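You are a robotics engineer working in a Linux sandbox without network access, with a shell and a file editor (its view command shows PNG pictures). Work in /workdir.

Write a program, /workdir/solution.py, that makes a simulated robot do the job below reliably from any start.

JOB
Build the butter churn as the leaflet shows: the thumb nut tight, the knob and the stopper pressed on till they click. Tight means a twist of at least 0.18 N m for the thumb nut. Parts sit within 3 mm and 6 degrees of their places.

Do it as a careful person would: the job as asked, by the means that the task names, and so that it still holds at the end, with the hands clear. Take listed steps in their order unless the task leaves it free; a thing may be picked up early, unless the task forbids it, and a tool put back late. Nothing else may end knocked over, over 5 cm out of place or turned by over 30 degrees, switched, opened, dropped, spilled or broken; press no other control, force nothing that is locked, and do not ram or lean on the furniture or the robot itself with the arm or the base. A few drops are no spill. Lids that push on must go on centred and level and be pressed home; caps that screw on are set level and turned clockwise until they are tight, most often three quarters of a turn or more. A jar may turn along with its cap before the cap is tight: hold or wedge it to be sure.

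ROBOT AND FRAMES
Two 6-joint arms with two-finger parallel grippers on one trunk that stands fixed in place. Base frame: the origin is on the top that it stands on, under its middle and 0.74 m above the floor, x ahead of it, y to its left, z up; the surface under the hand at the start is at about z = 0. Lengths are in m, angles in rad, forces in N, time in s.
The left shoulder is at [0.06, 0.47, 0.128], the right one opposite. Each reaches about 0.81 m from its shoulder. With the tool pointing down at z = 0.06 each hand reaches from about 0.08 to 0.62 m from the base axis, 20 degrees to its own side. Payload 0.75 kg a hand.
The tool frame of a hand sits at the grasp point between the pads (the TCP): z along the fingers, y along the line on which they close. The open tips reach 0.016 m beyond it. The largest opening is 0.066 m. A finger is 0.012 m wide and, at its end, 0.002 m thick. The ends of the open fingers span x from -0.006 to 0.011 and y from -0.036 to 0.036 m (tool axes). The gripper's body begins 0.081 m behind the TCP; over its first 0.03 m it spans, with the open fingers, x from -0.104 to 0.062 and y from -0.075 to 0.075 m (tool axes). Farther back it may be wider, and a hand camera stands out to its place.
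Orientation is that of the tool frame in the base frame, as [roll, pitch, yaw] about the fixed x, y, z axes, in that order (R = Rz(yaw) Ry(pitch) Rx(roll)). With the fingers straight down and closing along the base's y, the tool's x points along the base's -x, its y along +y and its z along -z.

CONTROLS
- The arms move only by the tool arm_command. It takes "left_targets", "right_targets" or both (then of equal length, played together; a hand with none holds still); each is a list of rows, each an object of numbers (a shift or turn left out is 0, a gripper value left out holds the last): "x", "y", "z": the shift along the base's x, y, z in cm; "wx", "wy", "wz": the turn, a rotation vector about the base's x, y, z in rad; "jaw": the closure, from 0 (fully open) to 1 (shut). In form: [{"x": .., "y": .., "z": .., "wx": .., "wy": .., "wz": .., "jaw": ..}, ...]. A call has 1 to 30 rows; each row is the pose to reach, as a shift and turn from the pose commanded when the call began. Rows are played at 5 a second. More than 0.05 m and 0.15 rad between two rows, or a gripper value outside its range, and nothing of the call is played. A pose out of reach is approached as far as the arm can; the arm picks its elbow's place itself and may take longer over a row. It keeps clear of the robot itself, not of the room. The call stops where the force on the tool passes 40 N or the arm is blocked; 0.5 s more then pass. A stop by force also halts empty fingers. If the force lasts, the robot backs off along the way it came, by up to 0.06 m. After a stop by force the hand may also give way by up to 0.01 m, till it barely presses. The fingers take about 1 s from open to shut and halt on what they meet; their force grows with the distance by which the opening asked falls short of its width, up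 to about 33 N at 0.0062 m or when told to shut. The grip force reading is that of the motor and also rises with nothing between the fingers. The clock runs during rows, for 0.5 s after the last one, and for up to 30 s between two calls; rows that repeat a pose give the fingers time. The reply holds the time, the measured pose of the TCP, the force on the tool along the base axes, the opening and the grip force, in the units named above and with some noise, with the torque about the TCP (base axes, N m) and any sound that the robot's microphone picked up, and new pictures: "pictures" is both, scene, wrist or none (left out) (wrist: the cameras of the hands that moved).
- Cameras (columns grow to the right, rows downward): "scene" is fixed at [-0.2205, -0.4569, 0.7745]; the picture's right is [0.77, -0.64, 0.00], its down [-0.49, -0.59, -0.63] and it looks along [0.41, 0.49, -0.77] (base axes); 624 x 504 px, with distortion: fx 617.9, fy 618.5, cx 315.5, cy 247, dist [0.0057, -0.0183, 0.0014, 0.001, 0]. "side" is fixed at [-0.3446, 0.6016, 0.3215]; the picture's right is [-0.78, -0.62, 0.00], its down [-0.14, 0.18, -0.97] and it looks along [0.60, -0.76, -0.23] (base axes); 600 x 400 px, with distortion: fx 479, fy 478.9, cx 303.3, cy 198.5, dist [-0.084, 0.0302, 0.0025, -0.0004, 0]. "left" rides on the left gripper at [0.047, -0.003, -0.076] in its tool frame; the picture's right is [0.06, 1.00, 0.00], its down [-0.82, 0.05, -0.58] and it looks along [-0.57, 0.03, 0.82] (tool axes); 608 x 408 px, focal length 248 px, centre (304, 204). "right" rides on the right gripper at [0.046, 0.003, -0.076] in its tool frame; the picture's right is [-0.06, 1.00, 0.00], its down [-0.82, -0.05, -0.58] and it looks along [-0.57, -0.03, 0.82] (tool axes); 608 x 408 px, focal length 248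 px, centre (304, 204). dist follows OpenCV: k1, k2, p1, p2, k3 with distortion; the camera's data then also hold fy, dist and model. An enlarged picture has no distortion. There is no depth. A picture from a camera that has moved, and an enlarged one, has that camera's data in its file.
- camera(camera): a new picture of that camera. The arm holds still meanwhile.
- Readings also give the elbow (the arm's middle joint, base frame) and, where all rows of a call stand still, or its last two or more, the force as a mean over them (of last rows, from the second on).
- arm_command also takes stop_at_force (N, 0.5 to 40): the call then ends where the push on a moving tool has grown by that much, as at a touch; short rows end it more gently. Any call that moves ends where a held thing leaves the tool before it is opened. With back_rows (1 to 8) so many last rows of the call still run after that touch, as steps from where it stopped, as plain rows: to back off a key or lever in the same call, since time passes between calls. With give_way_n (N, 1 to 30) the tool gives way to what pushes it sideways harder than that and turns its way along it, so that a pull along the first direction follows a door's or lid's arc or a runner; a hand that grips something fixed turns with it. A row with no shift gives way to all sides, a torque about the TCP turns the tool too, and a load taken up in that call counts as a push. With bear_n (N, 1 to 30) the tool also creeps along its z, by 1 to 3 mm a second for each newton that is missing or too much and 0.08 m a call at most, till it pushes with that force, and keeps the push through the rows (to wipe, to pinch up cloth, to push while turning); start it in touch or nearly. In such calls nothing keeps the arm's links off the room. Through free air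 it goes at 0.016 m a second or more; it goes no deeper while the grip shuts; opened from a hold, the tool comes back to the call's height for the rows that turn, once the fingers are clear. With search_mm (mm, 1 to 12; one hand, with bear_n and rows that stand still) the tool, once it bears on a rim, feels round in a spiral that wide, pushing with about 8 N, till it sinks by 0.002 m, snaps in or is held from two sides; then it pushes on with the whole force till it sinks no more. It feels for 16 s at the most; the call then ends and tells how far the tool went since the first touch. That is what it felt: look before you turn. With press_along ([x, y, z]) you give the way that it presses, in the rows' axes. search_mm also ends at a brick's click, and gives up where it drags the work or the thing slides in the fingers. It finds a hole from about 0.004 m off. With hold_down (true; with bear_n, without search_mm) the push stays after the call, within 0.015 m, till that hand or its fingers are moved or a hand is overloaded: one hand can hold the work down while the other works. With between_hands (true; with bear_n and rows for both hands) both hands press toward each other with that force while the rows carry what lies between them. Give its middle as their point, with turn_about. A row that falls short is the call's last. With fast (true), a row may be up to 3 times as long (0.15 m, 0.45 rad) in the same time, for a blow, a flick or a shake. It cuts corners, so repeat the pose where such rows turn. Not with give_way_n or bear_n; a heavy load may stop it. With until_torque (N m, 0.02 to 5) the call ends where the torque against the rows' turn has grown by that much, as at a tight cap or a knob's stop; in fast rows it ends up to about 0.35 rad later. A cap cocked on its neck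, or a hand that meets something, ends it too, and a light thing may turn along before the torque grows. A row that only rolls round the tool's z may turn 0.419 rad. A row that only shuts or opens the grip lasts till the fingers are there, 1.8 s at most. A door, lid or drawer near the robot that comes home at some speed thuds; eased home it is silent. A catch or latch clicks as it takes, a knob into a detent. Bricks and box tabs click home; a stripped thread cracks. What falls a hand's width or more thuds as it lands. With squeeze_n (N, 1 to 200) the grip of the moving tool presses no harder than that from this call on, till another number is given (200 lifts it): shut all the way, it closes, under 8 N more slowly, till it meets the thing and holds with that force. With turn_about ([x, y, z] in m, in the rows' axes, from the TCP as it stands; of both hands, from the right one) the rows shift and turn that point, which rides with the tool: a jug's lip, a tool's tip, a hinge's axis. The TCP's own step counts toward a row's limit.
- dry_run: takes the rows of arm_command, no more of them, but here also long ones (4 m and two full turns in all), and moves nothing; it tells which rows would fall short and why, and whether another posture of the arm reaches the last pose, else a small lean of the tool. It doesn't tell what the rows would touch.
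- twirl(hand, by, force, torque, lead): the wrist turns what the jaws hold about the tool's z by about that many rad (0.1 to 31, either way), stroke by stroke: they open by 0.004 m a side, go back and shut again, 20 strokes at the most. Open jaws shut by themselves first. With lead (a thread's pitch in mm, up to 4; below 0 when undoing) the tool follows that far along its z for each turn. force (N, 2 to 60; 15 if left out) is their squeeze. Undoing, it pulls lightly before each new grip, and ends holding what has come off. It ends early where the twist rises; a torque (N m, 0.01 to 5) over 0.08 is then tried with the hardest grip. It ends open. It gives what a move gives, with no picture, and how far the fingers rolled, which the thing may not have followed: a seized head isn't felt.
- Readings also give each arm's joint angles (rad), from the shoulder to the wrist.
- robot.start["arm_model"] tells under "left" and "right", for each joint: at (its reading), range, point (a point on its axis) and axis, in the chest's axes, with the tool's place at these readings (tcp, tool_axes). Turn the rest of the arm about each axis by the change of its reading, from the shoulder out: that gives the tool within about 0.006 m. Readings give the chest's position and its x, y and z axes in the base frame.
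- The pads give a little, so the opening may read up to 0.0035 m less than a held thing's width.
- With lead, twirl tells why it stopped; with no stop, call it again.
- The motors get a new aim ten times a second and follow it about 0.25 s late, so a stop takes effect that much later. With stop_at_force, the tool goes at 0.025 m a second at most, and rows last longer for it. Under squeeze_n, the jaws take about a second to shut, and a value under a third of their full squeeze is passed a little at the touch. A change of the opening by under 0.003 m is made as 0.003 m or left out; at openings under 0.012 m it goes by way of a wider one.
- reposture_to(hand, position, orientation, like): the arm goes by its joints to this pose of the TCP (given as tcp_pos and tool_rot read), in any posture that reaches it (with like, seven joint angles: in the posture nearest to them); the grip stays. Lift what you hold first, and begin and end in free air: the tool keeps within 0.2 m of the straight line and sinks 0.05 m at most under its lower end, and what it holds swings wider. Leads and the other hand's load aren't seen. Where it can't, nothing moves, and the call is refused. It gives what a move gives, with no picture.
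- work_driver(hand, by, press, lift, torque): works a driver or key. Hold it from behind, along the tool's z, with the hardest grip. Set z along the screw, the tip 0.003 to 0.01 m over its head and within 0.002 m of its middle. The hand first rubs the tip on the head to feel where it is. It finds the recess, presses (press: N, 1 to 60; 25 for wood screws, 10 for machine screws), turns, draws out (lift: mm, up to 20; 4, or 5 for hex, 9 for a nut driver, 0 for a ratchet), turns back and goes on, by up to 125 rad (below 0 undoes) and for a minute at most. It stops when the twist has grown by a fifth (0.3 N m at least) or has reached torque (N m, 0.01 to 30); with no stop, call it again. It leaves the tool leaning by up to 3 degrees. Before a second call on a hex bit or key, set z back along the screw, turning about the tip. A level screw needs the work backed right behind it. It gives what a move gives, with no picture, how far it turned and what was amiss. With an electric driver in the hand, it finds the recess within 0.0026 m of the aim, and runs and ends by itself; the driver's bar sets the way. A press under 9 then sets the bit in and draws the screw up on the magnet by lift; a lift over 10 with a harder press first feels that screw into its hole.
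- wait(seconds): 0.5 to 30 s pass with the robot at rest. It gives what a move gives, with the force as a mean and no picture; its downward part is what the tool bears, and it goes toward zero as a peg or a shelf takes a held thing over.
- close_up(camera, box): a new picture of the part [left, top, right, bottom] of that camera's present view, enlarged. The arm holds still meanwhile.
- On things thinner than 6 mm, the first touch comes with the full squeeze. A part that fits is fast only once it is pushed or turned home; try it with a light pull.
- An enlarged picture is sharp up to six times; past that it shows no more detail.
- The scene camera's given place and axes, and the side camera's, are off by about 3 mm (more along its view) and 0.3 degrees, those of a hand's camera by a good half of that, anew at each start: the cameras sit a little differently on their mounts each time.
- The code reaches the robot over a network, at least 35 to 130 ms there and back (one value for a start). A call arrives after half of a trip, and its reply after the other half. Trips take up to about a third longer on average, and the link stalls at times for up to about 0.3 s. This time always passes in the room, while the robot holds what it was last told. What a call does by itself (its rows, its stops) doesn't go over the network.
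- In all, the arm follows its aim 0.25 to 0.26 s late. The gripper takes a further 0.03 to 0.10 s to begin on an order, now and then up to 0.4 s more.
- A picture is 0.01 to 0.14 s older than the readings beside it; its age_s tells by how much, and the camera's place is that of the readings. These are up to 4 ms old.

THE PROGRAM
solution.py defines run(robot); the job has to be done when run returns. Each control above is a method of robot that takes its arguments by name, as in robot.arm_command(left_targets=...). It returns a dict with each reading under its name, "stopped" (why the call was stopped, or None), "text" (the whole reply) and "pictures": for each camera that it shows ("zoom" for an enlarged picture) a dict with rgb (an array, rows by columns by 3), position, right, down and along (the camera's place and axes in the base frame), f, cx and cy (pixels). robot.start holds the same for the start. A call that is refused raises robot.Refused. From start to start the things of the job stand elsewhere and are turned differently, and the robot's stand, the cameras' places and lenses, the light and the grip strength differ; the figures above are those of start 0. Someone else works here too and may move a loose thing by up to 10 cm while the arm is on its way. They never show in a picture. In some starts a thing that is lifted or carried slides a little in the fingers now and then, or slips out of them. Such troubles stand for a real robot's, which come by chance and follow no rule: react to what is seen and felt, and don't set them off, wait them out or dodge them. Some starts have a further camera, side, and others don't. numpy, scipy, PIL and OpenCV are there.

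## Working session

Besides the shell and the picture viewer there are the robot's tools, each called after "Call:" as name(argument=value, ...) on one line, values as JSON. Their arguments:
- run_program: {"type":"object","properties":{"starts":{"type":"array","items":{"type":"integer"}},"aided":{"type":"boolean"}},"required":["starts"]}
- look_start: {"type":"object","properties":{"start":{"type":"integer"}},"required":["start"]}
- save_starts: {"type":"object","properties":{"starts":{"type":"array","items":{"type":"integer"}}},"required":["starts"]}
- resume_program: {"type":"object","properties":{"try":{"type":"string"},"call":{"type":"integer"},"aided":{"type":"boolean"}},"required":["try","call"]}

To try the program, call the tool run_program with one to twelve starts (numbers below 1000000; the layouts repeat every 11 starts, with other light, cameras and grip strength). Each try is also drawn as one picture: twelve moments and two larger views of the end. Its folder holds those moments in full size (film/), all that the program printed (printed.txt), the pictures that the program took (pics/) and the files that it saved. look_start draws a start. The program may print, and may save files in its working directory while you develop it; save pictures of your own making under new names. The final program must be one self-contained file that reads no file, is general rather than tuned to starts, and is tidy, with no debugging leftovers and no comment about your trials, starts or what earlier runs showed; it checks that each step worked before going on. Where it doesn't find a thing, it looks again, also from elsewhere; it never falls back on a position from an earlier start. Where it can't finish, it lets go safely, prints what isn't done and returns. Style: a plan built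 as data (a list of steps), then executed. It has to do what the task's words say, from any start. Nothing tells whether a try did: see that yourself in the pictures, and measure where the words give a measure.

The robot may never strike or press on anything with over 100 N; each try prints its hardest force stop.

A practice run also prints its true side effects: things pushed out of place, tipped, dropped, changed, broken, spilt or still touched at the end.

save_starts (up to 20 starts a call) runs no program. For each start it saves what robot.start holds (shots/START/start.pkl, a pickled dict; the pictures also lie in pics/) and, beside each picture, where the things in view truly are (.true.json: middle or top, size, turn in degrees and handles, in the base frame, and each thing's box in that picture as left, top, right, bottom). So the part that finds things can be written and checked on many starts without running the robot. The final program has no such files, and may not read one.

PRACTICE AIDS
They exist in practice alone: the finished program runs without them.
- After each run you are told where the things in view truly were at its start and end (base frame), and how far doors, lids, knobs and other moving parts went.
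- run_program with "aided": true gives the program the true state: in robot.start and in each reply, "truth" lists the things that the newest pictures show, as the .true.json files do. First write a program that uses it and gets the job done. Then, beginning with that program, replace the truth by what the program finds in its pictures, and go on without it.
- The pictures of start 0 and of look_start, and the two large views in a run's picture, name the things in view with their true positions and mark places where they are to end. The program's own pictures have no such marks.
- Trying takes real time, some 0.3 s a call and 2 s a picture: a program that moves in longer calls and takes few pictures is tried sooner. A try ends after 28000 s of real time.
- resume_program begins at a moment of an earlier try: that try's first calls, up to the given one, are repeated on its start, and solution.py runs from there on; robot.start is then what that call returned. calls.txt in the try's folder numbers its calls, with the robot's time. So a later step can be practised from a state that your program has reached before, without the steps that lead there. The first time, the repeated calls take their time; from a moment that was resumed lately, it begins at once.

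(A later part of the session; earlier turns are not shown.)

```bash
cd /workdir && ls && cat mk.sh && wc -l src/*.py
```

```text
cal1.py
cal2.py
cal3.py
cal4.py
debug.txt
dev.py
devtail.py
explib.py
explink.py
fing.py
geo.py
j2.py
j3.py
j4.py
jl.py
mk.sh
mock.py
pics
res.py
runs
sheet.py
shots
show.py
solution.py
src
start0
t1.py
t2.py
t3.py
t4.py
t5.py
t6.py
tc.py
tk.py
tune.py
v
#!/bin/bash
cd /workdir; cat src/*.py > solution.py; if [ "$1" != final ]; then cat devtail.py >> solution.py; echo "$1" >> solution.py; fi; python3 -c "exec(open('solution.py').read())" && wc -l solution.py
   82 src/a_head.py
  258 src/b_arm.py
  122 src/c_shapes.py
   49 src/d_parts.py
  254 src/e_vision.py
  128 src/f_hand.py
   86 src/g_plan.py
  202 src/h_bench.py
  466 src/i_build.py
 1647 total
```

```bash
cd /workdir && cat src/a_head.py src/b_arm.py
```

```text
import itertools
from dataclasses import dataclass

import numpy as np
import cv2
from scipy.spatial.transform import Rotation

MM = 1e-3
DEG = np.pi / 180
UP = np.array([0.0, 0.0, 1.0])


# ---------------------------------------------------------------- rigid motions

def turn(vector):
    return Rotation.from_rotvec(vector).as_matrix()


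def turn_vector(matrix):
    return Rotation.from_matrix(matrix).as_rotvec()


def pose(position=(0, 0, 0), rotation=None):
    matrix = np.eye(4)
    matrix[:3, 3] = position
    if rotation is not None:
        matrix[:3, :3] = rotation
    return matrix


def inverse(matrix):
    return pose(-matrix[:3, :3].T @ matrix[:3, 3], matrix[:3, :3].T)


def apply(matrix, points):
    return np.asarray(points, float) @ matrix[:3, :3].T + matrix[:3, 3]


def shifted(matrix, shift):
    return pose(shift) @ matrix


def spun(matrix, angle):
    return matrix @ pose(rotation=turn(UP * angle))


def unit(vector):
    return vector / (np.linalg.norm(vector, axis=-1, keepdims=True) + 1e-12)


def wrap(angle, period=2 * np.pi):
    return (angle + period / 2) % period - period / 2


def swing(source, goal):
    """The shortest rotation that takes one direction to another."""
    axis = np.cross(source, goal)
    return turn(unit(axis) * np.arctan2(np.linalg.norm(axis), source @ goal))


def heading(matrix):
    return np.arctan2(matrix[1, 0], matrix[0, 0])


def upright(matrix, pivot):
    """The same pose, tipped about one of its points till its z axis is vertical."""
    return pose(apply(matrix, pivot), swing(matrix[:3, 2], UP) @ matrix[:3, :3]) @ pose(-pivot)


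def tipped(matrix, pivot, point, shift):
    """The same pose, tipped about one of its points so that another goes by a shift."""
    lever = matrix[:3, :3] @ (point - pivot)
    return pose(apply(matrix, pivot), swing(lever, lever + shift) @ matrix[:3, :3]) @ pose(-pivot)


def hand_rotation(yaw, lean=0.0, sway=0.0):
    """Fingers down, turned about the vertical, leant about the line on which they close and swayed along it."""
    return turn(UP * yaw) @ turn([-sway, 0, 0]) @ turn([0, lean, 0]) @ np.diag([-1.0, 1.0, -1.0])


def yaw_of(tool):
    return np.arctan2(-tool[0, 1], tool[1, 1])


# ---------------------------------------------------------------- arms

JOINTS = [0, 1, 3, 4, 5, 6]
HALF_DEADBAND = np.array([3.5, 17.0, 5.0, 4.0, 5.5, 6.0]) * 1e-3
WAIST_LIMIT = 1.315
WIDEST = 66 * MM


class Setback(Exception):
    """A step didn't go as it should; it may be tried again."""


class Link:
    """The robot with its newest readings and the sounds heard so far."""

    def __init__(self, robot):
        self.robot, self.reading, self.sounds = robot, robot.start, []

    def call(self, name, **arguments):
        try:
            reply = getattr(self.robot, name)(**arguments)
        except self.robot.Refused as refusal:
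            raise Setback(f"{name} was refused: {refusal}") from None
        if "left_tcp_pos" in reply:
            self.reading = reply
        if "heard" in reply:
            self.sounds.append(str(reply["heard"]))
        return reply


class Chain:
    """Kinematics of one arm."""

    def __init__(self, start, side):
        model = start["arm_model"][side]
        chest = pose(start["chest position"], Rotation.from_matrix(np.array(start["chest axes"]).T).as_matrix())
        self.zero = np.array(model["at"])[JOINTS]
        self.limits = np.array(model["range"])[JOINTS]
        self.limits[0, 1] = WAIST_LIMIT
        self.points = apply(chest, np.array(model["point"])[JOINTS])
        self.axes = unit(np.array(model["axis"])[JOINTS] @ chest[:3, :3].T)
        self.tool = chest @ pose(model["tcp"], Rotation.from_matrix(np.array(model["tool_axes"]).T).as_matrix())

    def forward(self, joints, jacobian=False):
        turns = turn(self.axes * (joints - self.zero)[:, None])
        carried, axes, points = np.eye(4), np.zeros((6, 3)), np.zeros((6, 3))
        for j, (point, rotation) in enumerate(zip(self.points, turns)):
            axes[j], points[j] = carried[:3, :3] @ self.axes[j], apply(carried, point)
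            carried = carried @ pose(point - rotation @ point, rotation)
        tool = carried @ self.tool
        return (tool, np.vstack([np.cross(axes, tool[:3, 3] - points).T, axes.T])) if jacobian else tool

    def joint_point(self, joints, index):
        point = self.points[index]
        for j in reversed(range(index)):
            point = self.points[j] + turn(self.axes[j] * (joints[j] - self.zero[j])) @ (point - self.points[j])
        return point

    def solve(self, goal, joints):
        """Joint angles near the given ones that reach the goal, or None."""
        joints = np.array(joints, float)
        for _ in range(40):
            tool, jacobian = self.forward(joints, True)
            error = np.r_[goal[:3, 3] - tool[:3, 3], turn_vector(goal[:3, :3] @ tool[:3, :3].T)]
            if np.abs(error).max() < 1e-5:
                return joints
            step = np.linalg.solve(jacobian.T @ jacobian + 1e-7 * np.eye(6), jacobian.T @ error)
            joints += step * min(1.0, 0.4 / np.abs(step).max())
        return None

    def upright_posture(self, goal):
        """Joint angles with the elbow up and the wrist bent down that come near the goal."""
        joints = np.array([1.0, 0.1, 2.0, 0.0, 1.0, 0.0])
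        joints[5] = heading(inverse(self.forward(joints)) @ goal) * np.sign(self.axes[5] @ self.tool[:3, 2])
        return joints


class Arm:
    """Moves one arm. Its true joint angles are the read ones plus offsets. Each joint's command leads its goal
    by that joint's friction band, whose middle and width are learnt on the way."""

    def __init__(self, link, side):
        self.link, self.side = link, side
        self.chain = Chain(link.robot.start, side)
        self.offsets = np.zeros(6)
        self.band = np.stack([np.zeros(6), HALF_DEADBAND], 1)
        self.band_doubt = np.array([np.diag([0.01, 0.25 * half]) ** 2 for half in HALF_DEADBAND])
        self.joints = self.command = self.read_joints()

    def read(self, name):
        return self.link.reading[f"{self.side}_{name}"]

    def read_joints(self):
        """The joint angles, made finer by the tool's read pose."""
        joints = np.array(self.read("joint angles"))[JOINTS]
        finer = self.chain.solve(pose(self.read("tcp_pos"), Rotation.from_euler("xyz", self.read("tool_rot")).as_matrix()), joints)
        return joints if finer is None or np.abs(finer - joints).max() > 0.004 else finer

    def call(self, name, **arguments):
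        reply = self.link.call(name, **arguments)
        self.joints = self.read_joints()
        return reply

    @property
    def pose(self):
        return self.chain.forward(self.joints + self.offsets)

    @property
    def opening(self):
        return self.read("grip_width")

    def solve(self, goal, near=None, margin=0.0):
        """Read joint angles that truly bring the tool to the goal, or None."""
        joints = self.chain.solve(goal, self.chain.upright_posture(goal) if near is None else near + self.offsets)
        if joints is None:
            return None
        joints = joints - self.offsets
        if near is None:
            joints = wrap(joints)
        low, high = self.chain.limits.T
        return joints if ((joints > low + margin) & (joints < high - margin)).all() else None

    @staticmethod
    def strain(joints):
        """A cost that grows as the waist or the wrist nears its limit or the elbow straightens."""
        return 30 * max(joints[0] - WAIST_LIMIT + 0.07, 0) + 5 * max(0.65 - joints[2], 0) + 10 * max(abs(joints[5]) - 2.7, 0)

    def rows(self, commands, jaw=None):
        origin = self.chain.forward(self.command)
        rows = []
        for command in commands:
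            goal = self.chain.forward(command)
            values = np.r_[100 * (goal[:3, 3] - origin[:3, 3]), turn_vector(goal[:3, :3] @ origin[:3, :3].T)]
            rows.append(dict(zip(("x", "y", "z", "wx", "wy", "wz"), values.tolist())))
            if jaw is not None:
                rows[-1]["jaw"] = float(jaw)
        return rows

    def send(self, commands, opening=None, **options):
        """Plays joint commands; tells whether they were played to their end."""
        jaw = None if opening is None else np.clip(1 - opening / WIDEST, 0, 1)
        reply = self.call("arm_command", **{f"{self.side}_targets": self.rows(commands, jaw)}, **options)
        if reply["stopped"] or "out of reach" in reply["text"] or "bear_n" in options:
            self.forget_command()
        else:
            self.command = np.array(commands[-1])
        return not reply["stopped"] and "out of reach" not in reply["text"]

    def forget_command(self):
        self.command = self.joints
        self.band[:, 0] = 0
        self.band_doubt[:, 0, 0] += 0.015 ** 2

    def follow(self, path, opening=None, learn=True, **options):
        """Goes through a list of read joint angles."""
        steps = np.diff(np.vstack([self.joints, path]), axis=0)
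        travel = np.abs(steps).sum(0)
        signs = np.sign(steps) * (travel > 1.0e-3)
        commands = np.array(path) + self.band[:, 0] + self.band[:, 1] * signs
        for first in range(0, len(commands), 30):
            if not self.send(commands[first:first + 30], opening, **options):
                return False
        if learn:
            self.learn_band(signs[-1], travel)
        return True

    def learn_band(self, signs, travel):
        lead = self.command - self.joints
        for j in np.flatnonzero(signs):
            doubt = self.band_doubt[j]
            doubt += np.diag([0.001 + 0.04 * min(travel.max(), 0.8), 0.0003 + 0.002 * min(travel[j], 0.4)]) ** 2
            row = np.array([1.0, signs[j]])
            gain = doubt @ row / (row @ doubt @ row + 0.0018 ** 2)
            self.band[j] += gain * (lead[j] - row @ self.band[j])
            doubt -= np.outer(gain, row @ doubt)
        self.band[:, 1] = np.clip(self.band[:, 1], 0.3 * HALF_DEADBAND, 2.0 * HALF_DEADBAND)

    @staticmethod
    def shares(length, ease=True):
        """How far along each row lies, on a way that is so many full rows long."""
        count = int(np.ceil(max(length, 1e-3)))
        shares = np.arange(1, count + 1) / count
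        return np.r_[0.3 / count, shares[:-1], 1 - 0.3 / count, 1] if ease else shares

    def line(self, goal, stride, joints=None):
        """Joint angles along the straight line to a pose."""
        joints = self.joints if joints is None else joints
        origin = self.chain.forward(joints + self.offsets)
        shift = goal[:3, 3] - origin[:3, 3]
        spin = turn_vector(goal[:3, :3] @ origin[:3, :3].T)
        length = max(np.linalg.norm(shift) / stride, np.linalg.norm(spin) / 0.06)
        path = []
        for share in self.shares(length, np.linalg.norm(shift) > 12 * MM):
            joints = self.solve(pose(origin[:3, 3] + share * shift, turn(share * spin) @ origin[:3, :3]), joints, -0.005)
            if joints is None:
                raise Setback(f"the {self.side} arm can't reach {np.round(goal[:3, 3], 3)}")
            path.append(joints)
        return path

    def arc(self, start, end):
        """Joint angles along the way on which all joints turn evenly."""
        jacobians = [self.chain.forward(start + share * (end - start), True)[1] for share in (0, 0.5, 1)]
        speeds = np.abs(np.linalg.norm((np.array(jacobians) @ (end - start)).reshape(3, 2, 3), axis=2)).max(0)
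        return [start + share * (end - start) for share in self.shares(max(speeds[0] / 0.03, speeds[1] / 0.11))]

    def permits(self, path):
        """Whether the robot itself finds the whole path within reach."""
        rows = self.rows(path[(len(path) - 1) % 3::3][-30:])
        return "every row is in reach" in self.link.call("dry_run", **{f"{self.side}_targets": rows})["text"]

    def move(self, goal, stride=20 * MM, **options):
        if not self.follow(self.line(goal, stride), **options):
            raise Setback(f"the {self.side} arm was stopped: {self.link.reading['stopped']}")

    def slopes(self, point):
        """How a point of the tool moves, and how the tool turns, with each joint."""
        tool, jacobian = self.chain.forward(self.joints + self.offsets, True)
        return np.vstack([jacobian[:3] + np.cross(jacobian[3:].T, tool[:3, :3] @ point).T, jacobian[3:]])

    def miss(self, point, goal):
        """The shift in x and y and the turn about z that would be left, were the shoulder alone to bring
        a point of the tool to the height that it has in the goal."""
        error = np.r_[apply(goal, point) - apply(self.pose, point), turn_vector(goal[:3, :3] @ self.pose[:3, :3].T)]
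        drop = self.slopes(point)[:, 1]
        return (error - drop * error[2] / drop[2])[[0, 1, 5]]

    def shake(self, command, size, stride, fading, count):
        """Lets the wrist swing ever less about a command, going round by stride in each row."""
        phases = stride * np.arange(count) + 45 * DEG
        swings = size * fading ** np.arange(count)[:, None] * np.c_[np.zeros((count, 3)), np.cos(phases), np.sin(phases), 0 * phases]
        return self.send(list(command + swings) + [command])

    def trim(self, point, goal, tolerance):
        """Takes out the miss with the wrist alone, shaking it so that it doesn't stick."""
        for _ in range(3):
            miss = self.miss(point, goal)
            miss[2] *= abs(miss[2]) > 2 * DEG
            if np.linalg.norm(miss[:2]) < tolerance and not miss[2]:
                return
            step = np.linalg.solve(self.slopes(point)[[0, 1, 5], 3:], miss)
            step *= min(1, 0.05 / np.abs(step[:2]).max())
            if self.shake(self.joints + self.band[:, 0] + np.r_[0, 0, 0, step], 0.023, np.pi, 0.8, 9):
                self.band[:, 0] = self.command - self.joints

    def dip(self, depth, stride=3 * MM, **options):
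        """Goes down with the shoulder alone, so that the other joints stay as they were trimmed."""
        step = -depth / self.slopes(np.zeros(3))[2, 1] * np.eye(6)[1]
        return self.follow([self.joints + share * step for share in self.shares(abs(depth) / stride, False)], **options)

    def roll(self, angle, stride=0.14, **options):
        """Turns the wrist alone by an angle about the vertical; tells whether it got that far."""
        step = angle * np.sign(self.slopes(np.zeros(3))[5, 5]) * np.eye(6)[5]
        return self.send([self.command + share * step for share in self.shares(abs(angle) / stride, False)], **options)

    def grip(self, opening, squeeze=None):
        self.send([self.command] * 2, opening, **({} if squeeze is None else {"squeeze_n": squeeze}))
```

```bash
cd /workdir && cat src/c_shapes.py src/d_parts.py src/e_vision.py
```

```text
# ---------------------------------------------------------------- shapes (in mm, foot at z = 0)

def hexagon(across_flats, first=30):
    angles = (np.arange(6) * 60 + first) * DEG
    return np.stack([np.cos(angles), np.sin(angles)], 1) * across_flats / np.sqrt(3)


def bar(start, end, width, angle=0.0):
    corners = np.array([[start, -width / 2], [end, -width / 2], [end, width / 2], [start, width / 2]])
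    return corners @ turn(UP * angle)[:2, :2].T


def disc(radius, x=0.0, y=0.0):
    angles = np.arange(24) * 15 * DEG
    return np.stack([x + radius * np.cos(angles), y + radius * np.sin(angles)], 1)


class Shape:
    """A turned body, given by its outline in (radius, height), with upright prisms added and cut out.
    face holds the height and the radii of the circles by which it is best picked out from above; colour its
    ranges of hue, saturation and value; period the angle after which it repeats, if it isn't round."""

    GRID = 0.1 * MM

    def __init__(self, outline, face, colour=None, prisms=(), holes=(), period=None):
        self.outline = np.array(outline, float) * MM
        self.prisms = [(np.array(p) * MM, low * MM, high * MM) for p, low, high in prisms]
        self.holes = [(np.array(p) * MM, low * MM, high * MM) for p, low, high in holes]
        self.face, self.face_radii = UP * face[0] * MM, np.array(face[1:]) * MM
        self.colour, self.period = colour, period
        self.height = max([self.outline[:, 1].max()] + [high for _, _, high in self.prisms])
        self.radius = max([self.outline[:, 0].max()] + [np.linalg.norm(p, axis=1).max() for p, _, _ in self.prisms])
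        section = np.zeros((int(self.height / self.GRID) + 8, int(self.radius / self.GRID) + 8), np.uint8)
        cv2.fillPoly(section, [np.round(self.outline / self.GRID + [0, 3]).astype(np.int32)], 1)
        self.section = cv2.erode(section, np.ones((5, 5), np.uint8)).astype(bool)
        self.spacing = float(np.clip(self.radius / 22, 0.5 * MM, 2 * MM))
        self.creases = self.find_creases()

    @staticmethod
    def stroke(start, end, spacing):
        count = max(1, round(np.linalg.norm(end - start) / spacing))
        shares = (np.arange(count)[:, None] + 0.5) / count
        return np.hstack([start + shares * (end - start), np.tile(unit(end - start), (count, 1))])

    def find_creases(self):
        """Points and directions along all the sharp edges."""
        runs = unit(np.roll(self.outline, -1, 0) - self.outline)
        edges = []
        for (radius, z), out, back in zip(self.outline, runs, np.roll(runs, 1, 0)):
            if radius > 0 and back[0] * out[1] - back[1] * out[0] > np.sin(10 * DEG):
                angles = np.linspace(0, 2 * np.pi, max(48, int(2 * np.pi * radius / self.spacing)), endpoint=False)
                c, s = np.cos(angles), np.sin(angles)
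                edges.append(np.stack([radius * c, radius * s, z + 0 * c, -s, c, 0 * c], 1))
        for corners, low, high in self.prisms + self.holes:
            for a, b in zip(corners, np.roll(corners, -1, 0)):
                edges += [self.stroke(np.r_[a, z], np.r_[b, z], min(self.spacing, 0.7 * MM)) for z in (low, high)]
                if len(corners) <= 6:
                    edges.append(self.stroke(np.r_[a, low], np.r_[a, high], max(self.spacing, (high - low) / 30)))
        edges = np.vstack(edges)
        return edges[~self.contains(edges[:, :3])]

    def contours(self, eye):
        """Points and directions along the lines where the turned body curves out of sight."""
        edges = [np.zeros((0, 6))]
        for a, b in zip(self.outline, np.roll(self.outline, -1, 0)):
            outward, upward = unit(np.array([b[1] - a[1], a[0] - b[0]]))
            if outward < 0.3:
                continue
            cosine = (outward * a[0] - upward * (eye[2] - a[1])) / (outward * np.hypot(*eye[:2]) + 1e-12)
            if abs(cosine) < 1:
                for angle in np.arctan2(eye[1], eye[0]) + np.array([-1, 1]) * np.arccos(cosine):
                    ends = [np.array([r * np.cos(angle), r * np.sin(angle), z]) for r, z in (a, b)]
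                    edges.append(self.stroke(*ends, self.spacing / max(0.3, np.hypot(*unit(eye)[:2]))))
        return np.vstack(edges)

    @staticmethod
    def in_prism(points, corners, low, high, margin):
        sides = np.roll(corners, -1, 0) - corners
        normals = unit(np.stack([sides[:, 1], -sides[:, 0]], 1))
        inside = (points[:, 2] > low - margin) & (points[:, 2] < high + margin)
        inside[inside] = (points[inside, :2] @ normals.T < (corners * normals).sum(1) + margin).all(1)
        return inside

    def contains(self, points):
        radii = np.hypot(points[:, 0], points[:, 1])
        near = (radii < self.radius) & (points[:, 2] > 0) & (points[:, 2] < self.height)
        points = points[near]
        inside = self.section[(points[:, 2] / self.GRID + 3.5).astype(int), (radii[near] / self.GRID + 0.5).astype(int)]
        for prism in self.prisms:
            inside |= self.in_prism(points, *prism, -0.15 * MM)
        for hole in self.holes:
            inside &= ~self.in_prism(points, *hole, 0.15 * MM)
        near[near] = inside
        return near

    def hides(self, points, eye):
        """Which of the points this body hides from the eye, both in its own frame."""
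        rays = unit(eye - points)
        rise = np.where(np.abs(rays[:, 2]) < 0.05, 0.05, rays[:, 2])
        ends = np.sort((np.array([0, self.height]) - points[:, 2:]) / rise[:, None], 1)
        closest = -(points[:, :2] * rays[:, :2]).sum(1) / ((rays[:, :2] ** 2).sum(1) + 1e-9)
        chord = self.radius / (np.hypot(rays[:, 0], rays[:, 1]) + 1e-9)
        first = np.maximum(np.maximum(ends[:, 0], closest - chord), 0)
        last = np.maximum(np.minimum(ends[:, 1], closest + chord), first)
        depths = first[:, None] + (last - first)[:, None] * np.linspace(0.02, 1, 70) ** 1.6
        probes = points[:, None] + depths[..., None] * rays[:, None]
        return self.contains(probes.reshape(-1, 3)).reshape(len(points), -1).any(1)

    def edges(self, eye):
        edges = np.vstack([self.creases, self.contours(eye)])
        return edges[~self.hides(edges[:, :3], eye)]

    def likeness(self, rgb):
        """Which of these colours could be this body's."""
        hue, saturation, value = np.moveaxis(cv2.cvtColor(np.float32(rgb) / 255, cv2.COLOR_RGB2HSV), -1, 0)
        if self.colour is None:
            return np.ones_like(hue)
        (first, last), (palest, fullest), (darkest, brightest) = self.colour
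        return np.float32(((hue - first) % 360 <= last - first) & (saturation >= palest) & (saturation <= fullest)
                          & (value >= darkest) & (value <= brightest))


def ring(bore, radius, height, outer=0.6, inner=0.5):
    return [(bore + inner, 0), (radius - outer, 0), (radius, outer), (radius, height - outer), (radius - outer, height),
            (bore + inner, height), (bore, height - inner), (bore, inner)]


GREY = ((0, 360), (0, 0.25), (0.15, 1))
SHAPES = {
    "pot": Shape([(0, 0), (70, 0), (70, 11.5), (67, 14.5), (52, 14.5), (52, 110), (52.25, 115.6), (50.1, 115.6),
                  (50.1, 18), (10.6, 18), (10.6, 36), (6.2, 36), (5.2, 35), (5.2, 18), (0, 18)], (115.6, 52.25, 50.1)),
    "shaft": Shape([(0, 18), (10, 18), (10, 22), (3, 22), (3, 153), (2, 154), (0, 154)], (125,), GREY,
                   [(hexagon(12), 22, 125), (hexagon(8), 125, 136)], period=60 * DEG),
    "dasher": Shape([(0, 0), (13.1, 0), (13.1, 23), (12.1, 24), (0, 24)], (23.5, 13, 6.7), ((22, 52), (0.15, 0.68), (0.2, 1)),
                    [(bar(12, 37, 5.5, k * 60 * DEG), 0, 12.5) for k in range(6)], [(hexagon(12.8), 0, 24)], 60 * DEG),
    "spacer": Shape(ring(7.3, 12, 14), (14, 11.9, 7.4), ((190, 245), (0.28, 1), (0.08, 1))),
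    "lid": Shape([(10.4, 0), (47, 0), (49, 2), (49, 9), (56, 9), (56, 15), (54, 17), (17, 17), (17, 26.8), (15.8, 28),
                  (11.4, 28), (10.4, 27)], (15, 56), ((8, 36), (0.3, 0.9), (0.12, 1)),
                 holes=[(disc(9.2, 34.6), 0, 17)], period=360 * DEG),
    "bush": Shape([(7.3, 0), (8.9, 0), (9.9, 1), (9.9, 12), (15, 12), (15, 19.4), (14.4, 20), (7.3, 20)], (20, 15, 7.3),
                  ((0, 360), (0, 0.25), (0.3, 1))),
    "stopper": Shape([(0, 0), (7, 0), (8.5, 1.5), (8.5, 10), (12, 10), (12, 22.5), (10.5, 24), (0, 24)], (22.5, 12),
                     ((100, 150), (0.33, 1), (0.08, 1))),
    "crank": Shape([(0, 0), (12, 0), (12, 11.4), (11.4, 12), (0, 12)], (12, 12, 4.5), ((-15, 14), (0.42, 1), (0.12, 1)),
                   [([(7, -7.4), (58.5, -7.4), (61.7, -6.1), (63, -2.9), (63, 2.9), (61.7, 6.1), (58.5, 7.4), (7, 7.4)], 2, 10),
                    (disc(3, 55), 10, 23.5)], [(hexagon(8.5, 0), 0, 12)], 360 * DEG),
    "washer": Shape(ring(3.5, 11, 3, 0.5), (2.7, 11, 3.7), GREY),
    "nut": Shape([(3.3, 0), (7.6, 0), (7.6, 4), (14.4, 4), (14.4, 15), (3.3, 15)], (15, 14.4, 3.3),
                 ((32, 58), (0.5, 1), (0.15, 1))),
    "knob": Shape([(0, 0), (9, 0), (9.2, 7.5), (11.6, 22), (11.3, 30.6), (8.9, 34), (0, 34)], (28, 11.4),
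                  ((0, 360), (0, 0.4), (0, 0.38))),
}


class Fingers:
    """The two fingers at an opening, in the tool's frame: their outline and its sharp stretches."""

    OUTLINE = np.array([(8.3, 0, 16), (-1.3, 0, 16), (-30, 7, -72), (0, 90, -80), (23, 60, -40), (23, 30, -40),
                        (16.5, 21, -26), (8.3, 1.8, 16)]) * MM
    LINES = np.array([[(8.3, 0, 15.9), (-1.3, 0, 15.9)], [(-1.3, 0, 16), (-22.8, 5.3, -50)],
                      [(8.3, 1.8, 16), (14.5, 15.7, -15)]]) * MM
    face = np.zeros(3)

    def __init__(self, opening):
        self.outlines = [(self.OUTLINE + [0, opening / 2, 0]) * [1, side, 1] for side in (1, -1)]
        self.lines = np.vstack([(self.LINES + [0, opening / 2, 0]) * [1, side, 1] for side in (1, -1)])

    def edges(self, eye):
        return np.vstack([Shape.stroke(start, end, 0.7 * MM) for start, end in self.lines])


# ---------------------------------------------------------------- pictures

class View:
    """A picture with its camera; things are given by their poses in the camera's frame."""

    def __init__(self, picture):
        self.rgb = picture["rgb"]
        axes = np.stack([picture["right"], picture["down"], picture["along"]], 1)
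        self.given = pose(picture["position"], Rotation.from_matrix(axes).as_matrix())
        self.focal = np.array([picture["f"], picture.get("fy", picture["f"])])
        self.centre = np.array([picture["cx"], picture["cy"]]) - 0.5
        self.distortion = np.array(picture.get("dist", np.zeros(5)), float)
        self.size = np.array(self.rgb.shape[1::-1])
        self.free = np.ones(self.rgb.shape[:2], np.uint8)
        self.image = 16 * np.sqrt(self.rgb.astype(np.float32) + 4)
        self.tensor = gradient_tensor(self.image, 0.9)
        self.layer_sets = {}
        self.faint = max(0.7, 2.0 * float(np.sqrt(np.median(self.tensor[..., 0] + self.tensor[..., 2]))))

    def project(self, points):
        flat = points[..., :2] / np.maximum(points[..., 2:], 1e-3)
        if self.distortion.any():
            k1, k2, p1, p2, k3 = self.distortion[:5]
            x, y = np.clip(flat[..., 0], -1.5, 1.5), np.clip(flat[..., 1], -1.5, 1.5)
            r2 = x * x + y * y
            radial = 1 + r2 * (k1 + r2 * (k2 + r2 * k3))
            flat = np.stack([x * radial + 2 * p1 * x * y + p2 * (r2 + 2 * x * x),
                             y * radial + p1 * (r2 + 2 * y * y) + 2 * p2 * x * y], -1)
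        return flat * self.focal + self.centre

    def cover(self, outlines):
        """Leaves out what lies behind these outlines."""
        polygons = [np.round(self.project(outline)).astype(np.int32) for outline in outlines]
        for polygon in polygons:
            cv2.fillPoly(self.free, [polygon], 0)
        cv2.polylines(self.free, polygons, True, 0, int(4 + self.focal[0] / 120))

    def shows(self, pixels):
        inside = ((pixels > 2) & (pixels < self.size - 3)).all(-1)
        cells = np.clip(np.round(pixels), 0, self.size - 1).astype(int)
        return inside & (self.free[cells[..., 1], cells[..., 0]] > 0)

    def sample(self, layer, pixels):
        pixels = pixels.astype(np.float32)
        return cv2.remap(layer, pixels[..., 0], pixels[..., 1], cv2.INTER_LINEAR, borderMode=cv2.BORDER_REPLICATE)

    def edge_strength(self, pixels, normals):
        """The contrast across lines with these normals, less the contrast along them."""
        xx, xy, yy = np.moveaxis(self.sample(self.tensor, pixels), -1, 0)
        across = normals[..., 0] ** 2 * xx + 2 * normals[..., 0] * normals[..., 1] * xy + normals[..., 1] ** 2 * yy
        return np.sqrt(np.maximum(across - 3 * (xx + yy - across), 0))

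    def layers(self, size):
        """For each of 18 directions, the clearest edge across it in a square round each pixel, with a border."""
        if size not in self.layer_sets:
            layers = []
            for strength in directed_strengths(self.tensor):
                layer = np.where(self.free > 0, strength / (strength + 2 * self.faint), np.float32(0.25))
                layers.append(np.pad(cv2.dilate(layer, np.ones((size, size), np.uint8)), 1, constant_values=0.25))
            self.layer_sets[size] = np.array(layers)
        return self.layer_sets[size]


def directed_strengths(tensor):
    xx, xy, yy = np.moveaxis(tensor, -1, 0)
    for angle in np.arange(18) * 10 * DEG:
        across = np.float32(np.cos(angle) ** 2 * xx + np.sin(2 * angle) * xy + np.sin(angle) ** 2 * yy)
        yield np.sqrt(np.maximum(across - 3 * (xx + yy - across), 0))


def gradient_tensor(image, blur):
    smooth = cv2.GaussianBlur(image, (0, 0), blur)
    dx, dy = (cv2.Scharr(smooth, cv2.CV_32F, *order) / 32 for order in ((1, 0), (0, 1)))
    return np.stack([(dx * dx).mean(-1), (dx * dy).mean(-1), (dy * dy).mean(-1)], -1)


def visible_edges(shape, placed, blinds=()):
    """The edges of a shape that the camera can see past the blinds, a list of (shape, pose, anchor).
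    A blind with an anchor goes along as the shape's face moves from there."""
    edges = shape.edges(inverse(placed)[:3, 3])
    for blind, where, anchor in blinds:
        where = where if anchor is None else shifted(where, apply(placed, shape.face) - anchor)
        if len(edges):
            edges = edges[~blind.hides(apply(inverse(where) @ placed, edges[:, :3]), inverse(where)[:3, 3])]
    return edges


def trace(view, edges, placed):
    """Pixels and normals of the edges in a view, and which of them it shows."""
    points = apply(placed, edges[:, :3])
    pixels = view.project(points)
    along = view.project(points + 1e-4 * edges[:, 3:] @ placed[:3, :3].T) - pixels
    length = np.linalg.norm(along, axis=1) * points[:, 2] / view.focal[0] / 1e-4
    return pixels, unit(along[:, ::-1] * [1, -1]), view.shows(pixels) & (length > 0.15) & (points[:, 2] > 0.01)


def edge_matches(view, edges, placed, pivot, reach):
    """For each edge point the picture's edges along its normal, and how it moves with the pose's six freedoms."""
    pixels, normals, shown = trace(view, edges, placed)
    pixels, normals, points = pixels[shown], normals[shown], edges[shown, :3]
    if len(points) < 8:
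        return None
    offsets = np.arange(-np.ceil(reach), np.ceil(reach) + 0.1, 0.5)
    probes = pixels[:, None] + offsets[:, None] * normals[:, None]
    strength = view.edge_strength(probes, normals[:, None]) * view.shows(probes)
    before, middle, after = strength[:, :-2], strength[:, 1:-1], strength[:, 2:]
    peaks = np.where((middle > before) & (middle >= after), middle, 0)
    peaks *= peaks > 0.25 * cv2.dilate(peaks, np.ones((1, 9), np.uint8))
    best = np.argsort(-peaks, 1)[:, :5]
    places = offsets[1:-1] + 0.25 * (before - after) / np.minimum(before - 2 * middle + after, -1e-6)
    peaks, places = np.take_along_axis(peaks, best, 1), np.take_along_axis(places, best, 1)
    moves = [np.tile(axis, (len(points), 1)) for axis in np.eye(3)] + [np.cross(axis, points - pivot) for axis in np.eye(3)]
    slopes = [((view.project(apply(placed, points + 1e-5 * move)) - pixels) * normals).sum(1) / 1e-5 for move in moves]
    return np.where(peaks > 0, places, 0), peaks ** 2 / (peaks ** 2 + view.faint ** 2), np.stack(slopes, 1)


class Fit:
    """A pose, the share of the shape's edges in view that the picture bears out, their number, and their share of all."""

    def __init__(self, placed, score=0.0, count=0, share=0.0):
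        self.pose, self.score, self.count, self.share = placed, score, count, share


def refine(view, shape, guess, doubt, reach=4.0, blinds=(), prior=None, pivot=None):
    """Moves a shape till its edges lie on the picture's. doubt holds the spreads (x, y, z and three turns about
    the pivot) by which it may differ from the prior pose; reach is how many pixels off the guess may be."""
    prior = guess if prior is None else prior
    pivot = shape.face if pivot is None else pivot
    stiffness = np.diag(1 / np.square(doubt))
    millimetre = MM * view.focal[0] / max(apply(guess, pivot)[2], 0.02)
    finest = max(0.7, 0.1 * millimetre)
    placed = guess
    for lap, spreads in enumerate((np.geomspace(max(reach / 2, 1.7 * finest), 1.7 * finest, 8),
                                   finest * np.array([1.7, 1.4, 1.2, 1.2]), [finest] * 4)):
        if lap < 2:
            edges = visible_edges(shape, placed, blinds)
        matches = edge_matches(view, edges, placed, pivot, 2.5 * spreads[0] + 1)
        if matches is None:
            return Fit(guess)
        places, strengths, slopes = matches
        back = inverse(placed) @ prior
        pull = np.r_[apply(back, pivot) - pivot, turn_vector(back[:3, :3])]
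        step = np.zeros(6)
        for spread in spreads:
            weights = strengths * np.exp(-0.5 * ((places - (slopes @ step)[:, None]) / spread) ** 2)
            score = float(weights.max(1).mean())
            weights *= strengths / (weights.sum(1, keepdims=True) + 0.15)
            weights *= min(1.0, 80 / len(places)) / (spread ** 2 + (0.25 * millimetre) ** 2)
            step = np.linalg.solve(slopes.T @ (weights.sum(1)[:, None] * slopes) + stiffness,
                                   slopes.T @ (weights * places).sum(1) + stiffness @ pull)
        placed = placed @ pose(pivot + step[:3], turn(step[3:])) @ pose(-pivot)
    return Fit(placed, score, len(places), len(places) / len(edges))


def face_matches(view, shape, guess, span, slack, keep):
    """Looks over the plane of a shape's face for its circles and colour, up to span from the guess and slack
    nearer or farther; gives the likeliest poses."""
    middle, radius = apply(guess, shape.face), shape.face_radii[0]
    distance = np.linalg.norm(middle)
    cell = max(min(radius / 22, 0.8 * MM), 0.7 * distance / view.focal[0], span / 280)
    steps = int(slack / distance * radius / cell + 0.5)
    scales = 1 + np.arange(-steps, steps + 1) * cell / radius
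    border, half = int(radius * scales[-1] / cell) + 2, int(span / cell)
    ticks = np.arange(-half - border, half + border + 1) * cell
    pixels = view.project(apply(guess, np.stack([*np.meshgrid(ticks, ticks), np.zeros((len(ticks),) * 2)], -1) + shape.face))
    image = view.sample(cv2.GaussianBlur(view.image, (0, 0), max(0.3, 0.4 * cell * view.focal[0] / distance)), pixels)
    shown = cv2.erode(np.float32(view.shows(pixels)), np.ones((3, 3), np.uint8))
    width = 2 * half + 1
    scores = np.zeros((len(scales), width, width), np.float32)
    for angle, strength in zip(np.arange(18) * 10 * DEG, directed_strengths(gradient_tensor(image, 0.8))):
        layer = np.float32(shown * strength / (strength + 2.5 * view.faint) + 0.12 * (1 - shown))
        spokes = np.outer(np.r_[shape.face_radii, -shape.face_radii], [np.cos(angle), np.sin(angle)]) / cell
        for score, scale in zip(scores, scales):
            for column, row in np.round(spokes * scale).astype(int) + border:
                score += layer[row:row + width, column:column + width]
    band = np.zeros((2 * border + 1,) * 2, np.float32)
    cv2.circle(band, (border, border), int(0.8 * radius / cell), 1.0, 1)
    likeness = cv2.filter2D(shown * shape.likeness(image ** 2 / 256 - 4) + 0.5 * (1 - shown), -1, band / band.sum())
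    scores *= 0.1 + likeness[border:-border, border:-border]
    found = []
    for _ in range(keep):
        index, row, column = np.unravel_index(scores.argmax(), scores.shape)
        seen = apply(guess, shape.face + [(column - half) * cell, (row - half) * cell, 0])
        found.append((shifted(guess, seen / scales[index] - middle), shifted(guess, seen - middle)))
        gap = 3 if span < 30 * MM else int(min(radius, 8 * MM) / cell)
        scores[:, max(row - gap, 0):row + gap + 1, max(column - gap, 0):column + gap + 1] = 0
    return found


def slide(view, shape, placed, span, spin, blinds, keep, hinge=None):
    """Shifts a shape sideways, or tips it about a hinge, and turns it about its axis; gives the best fits."""
    scale = view.focal[0] / max(apply(placed, UP * shape.height)[2], 0.03)
    step = max(min(span / 12, 1.5 * MM), 1.5 / scale, 0.25 * MM)
    layers = view.layers(2 * int(step * scale / 2) + 1)
    ticks = np.arange(-int(span / step), int(span / step) + 1) * step
    shifts = np.stack([*np.meshgrid(ticks, ticks), np.zeros((len(ticks),) * 2)], -1).reshape(-1, 3) @ placed[:3, :3].T
    notch = np.clip(1.3 * step / shape.radius, 1.5 * DEG, 5 * DEG)
    notches = int(min(spin, shape.period / 2) / notch + 0.5) if shape.period else 0
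    angles = np.arange(-notches, notches + 1) * notch
    scores = np.zeros((len(angles), len(shifts)))
    for index, angle in enumerate(angles):
        if index % 7 == 0:
            edges = visible_edges(shape, spun(placed, angles[index:index + 7].mean()), blinds)
            edges = edges[::1 + len(edges) // 400]
        _, normals, shown = trace(view, edges, spun(placed, angle))
        levers = 1.0 if hinge is None else (edges[shown, 2, None, None] - hinge[2]) / (shape.face - hinge)[2]
        pixels = view.project(apply(spun(placed, angle), edges[shown, :3])[:, None] + levers * shifts)
        cells = np.clip(pixels + 1.5, 0, view.size + 1).astype(int)
        bins = np.round(np.arctan2(normals[shown, 1], normals[shown, 0]) / (10 * DEG)).astype(int) % 18
        scores[index] = layers[bins[:, None], cells[..., 1], cells[..., 0]].sum(0) / (shown.sum() + 10)
    scores = scores.reshape(len(angles), len(ticks), len(ticks))
    found = []
    for _ in range(keep):
        index, row, column = np.unravel_index(scores.argmax(), scores.shape)
        shift = shifts[row * len(ticks) + column]
        moved = shifted(placed, shift) if hinge is None else tipped(placed, hinge, shape.face, shift)
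        found.append(Fit(spun(moved, angles[index]), scores.max()))
        scores[np.abs(angles - angles[index]) < 4.5 * notch, max(row - 2, 0):row + 3, max(column - 2, 0):column + 3] = 0
    return found


def edge_search(view, shape, guess, span, blinds, keep):
    """Slides a shape over a wide area, tile by tile; gives the likeliest poses."""
    tiles = int(np.ceil(span / (30 * MM)))
    ticks = (2 * np.arange(tiles) + 1 - tiles) * span / tiles
    fits = [fit for x in ticks for y in ticks for fit in slide(view, shape, guess @ pose([x, y, 0]), span / tiles, 0, blinds, 2)]
    return [fit.pose for fit in sorted(fits, key=lambda fit: -fit.score)[:keep]]


def colour_share(view, shape, placed):
    """How much of what shows of a shape's face has its colour."""
    pixels = view.project(apply(placed, np.c_[disc(0.8 * shape.face_radii[0]), np.zeros(24)] + shape.face))
    shown = view.shows(pixels)
    return shape.likeness(view.sample(view.rgb, pixels[None]))[0, shown].sum() / max(shown.sum(), 6)


def locate(view, shape, guess, span, slack, tilt, spin=0.0, blinds=(), keep=3, hinge=None):
    """Fits of a shape up to span beside the guess, slack above or below it, tilt and spin away, the best first."""
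    if span <= 8 * MM:
        starts = [(fit.pose, guess) for fit in slide(view, shape, guess, span, spin, blinds, keep, hinge) + [Fit(guess)]]
    else:
        if len(shape.face_radii):
            starts = [pair for pair in face_matches(view, shape, guess, span, slack, keep) if colour_share(view, shape, pair[0]) > 0.4]
        else:
            starts = [(start, start) for start in edge_search(view, shape, guess, span, blinds, keep)]
        if shape.period:
            starts = [(slide(view, shape, start, 1.5 * MM, spin, blinds, 1)[0].pose, prior) for start, prior in starts]
    doubt = [span / 2, span / 2, slack / 2, tilt, tilt, np.clip(spin / 2, 0.005, 0.1)]
    lever = 0.5 * shape.height * tilt + slack * shape.radius / guess[2, 3]
    fits = [refine(view, shape, start, doubt, 4 + view.focal[0] * lever / start[2, 3], blinds, pose(prior[:3, 3], start[:3, :3]))
            for start, prior in starts]
    return sorted(fits, key=lambda fit: -fit.score)
```

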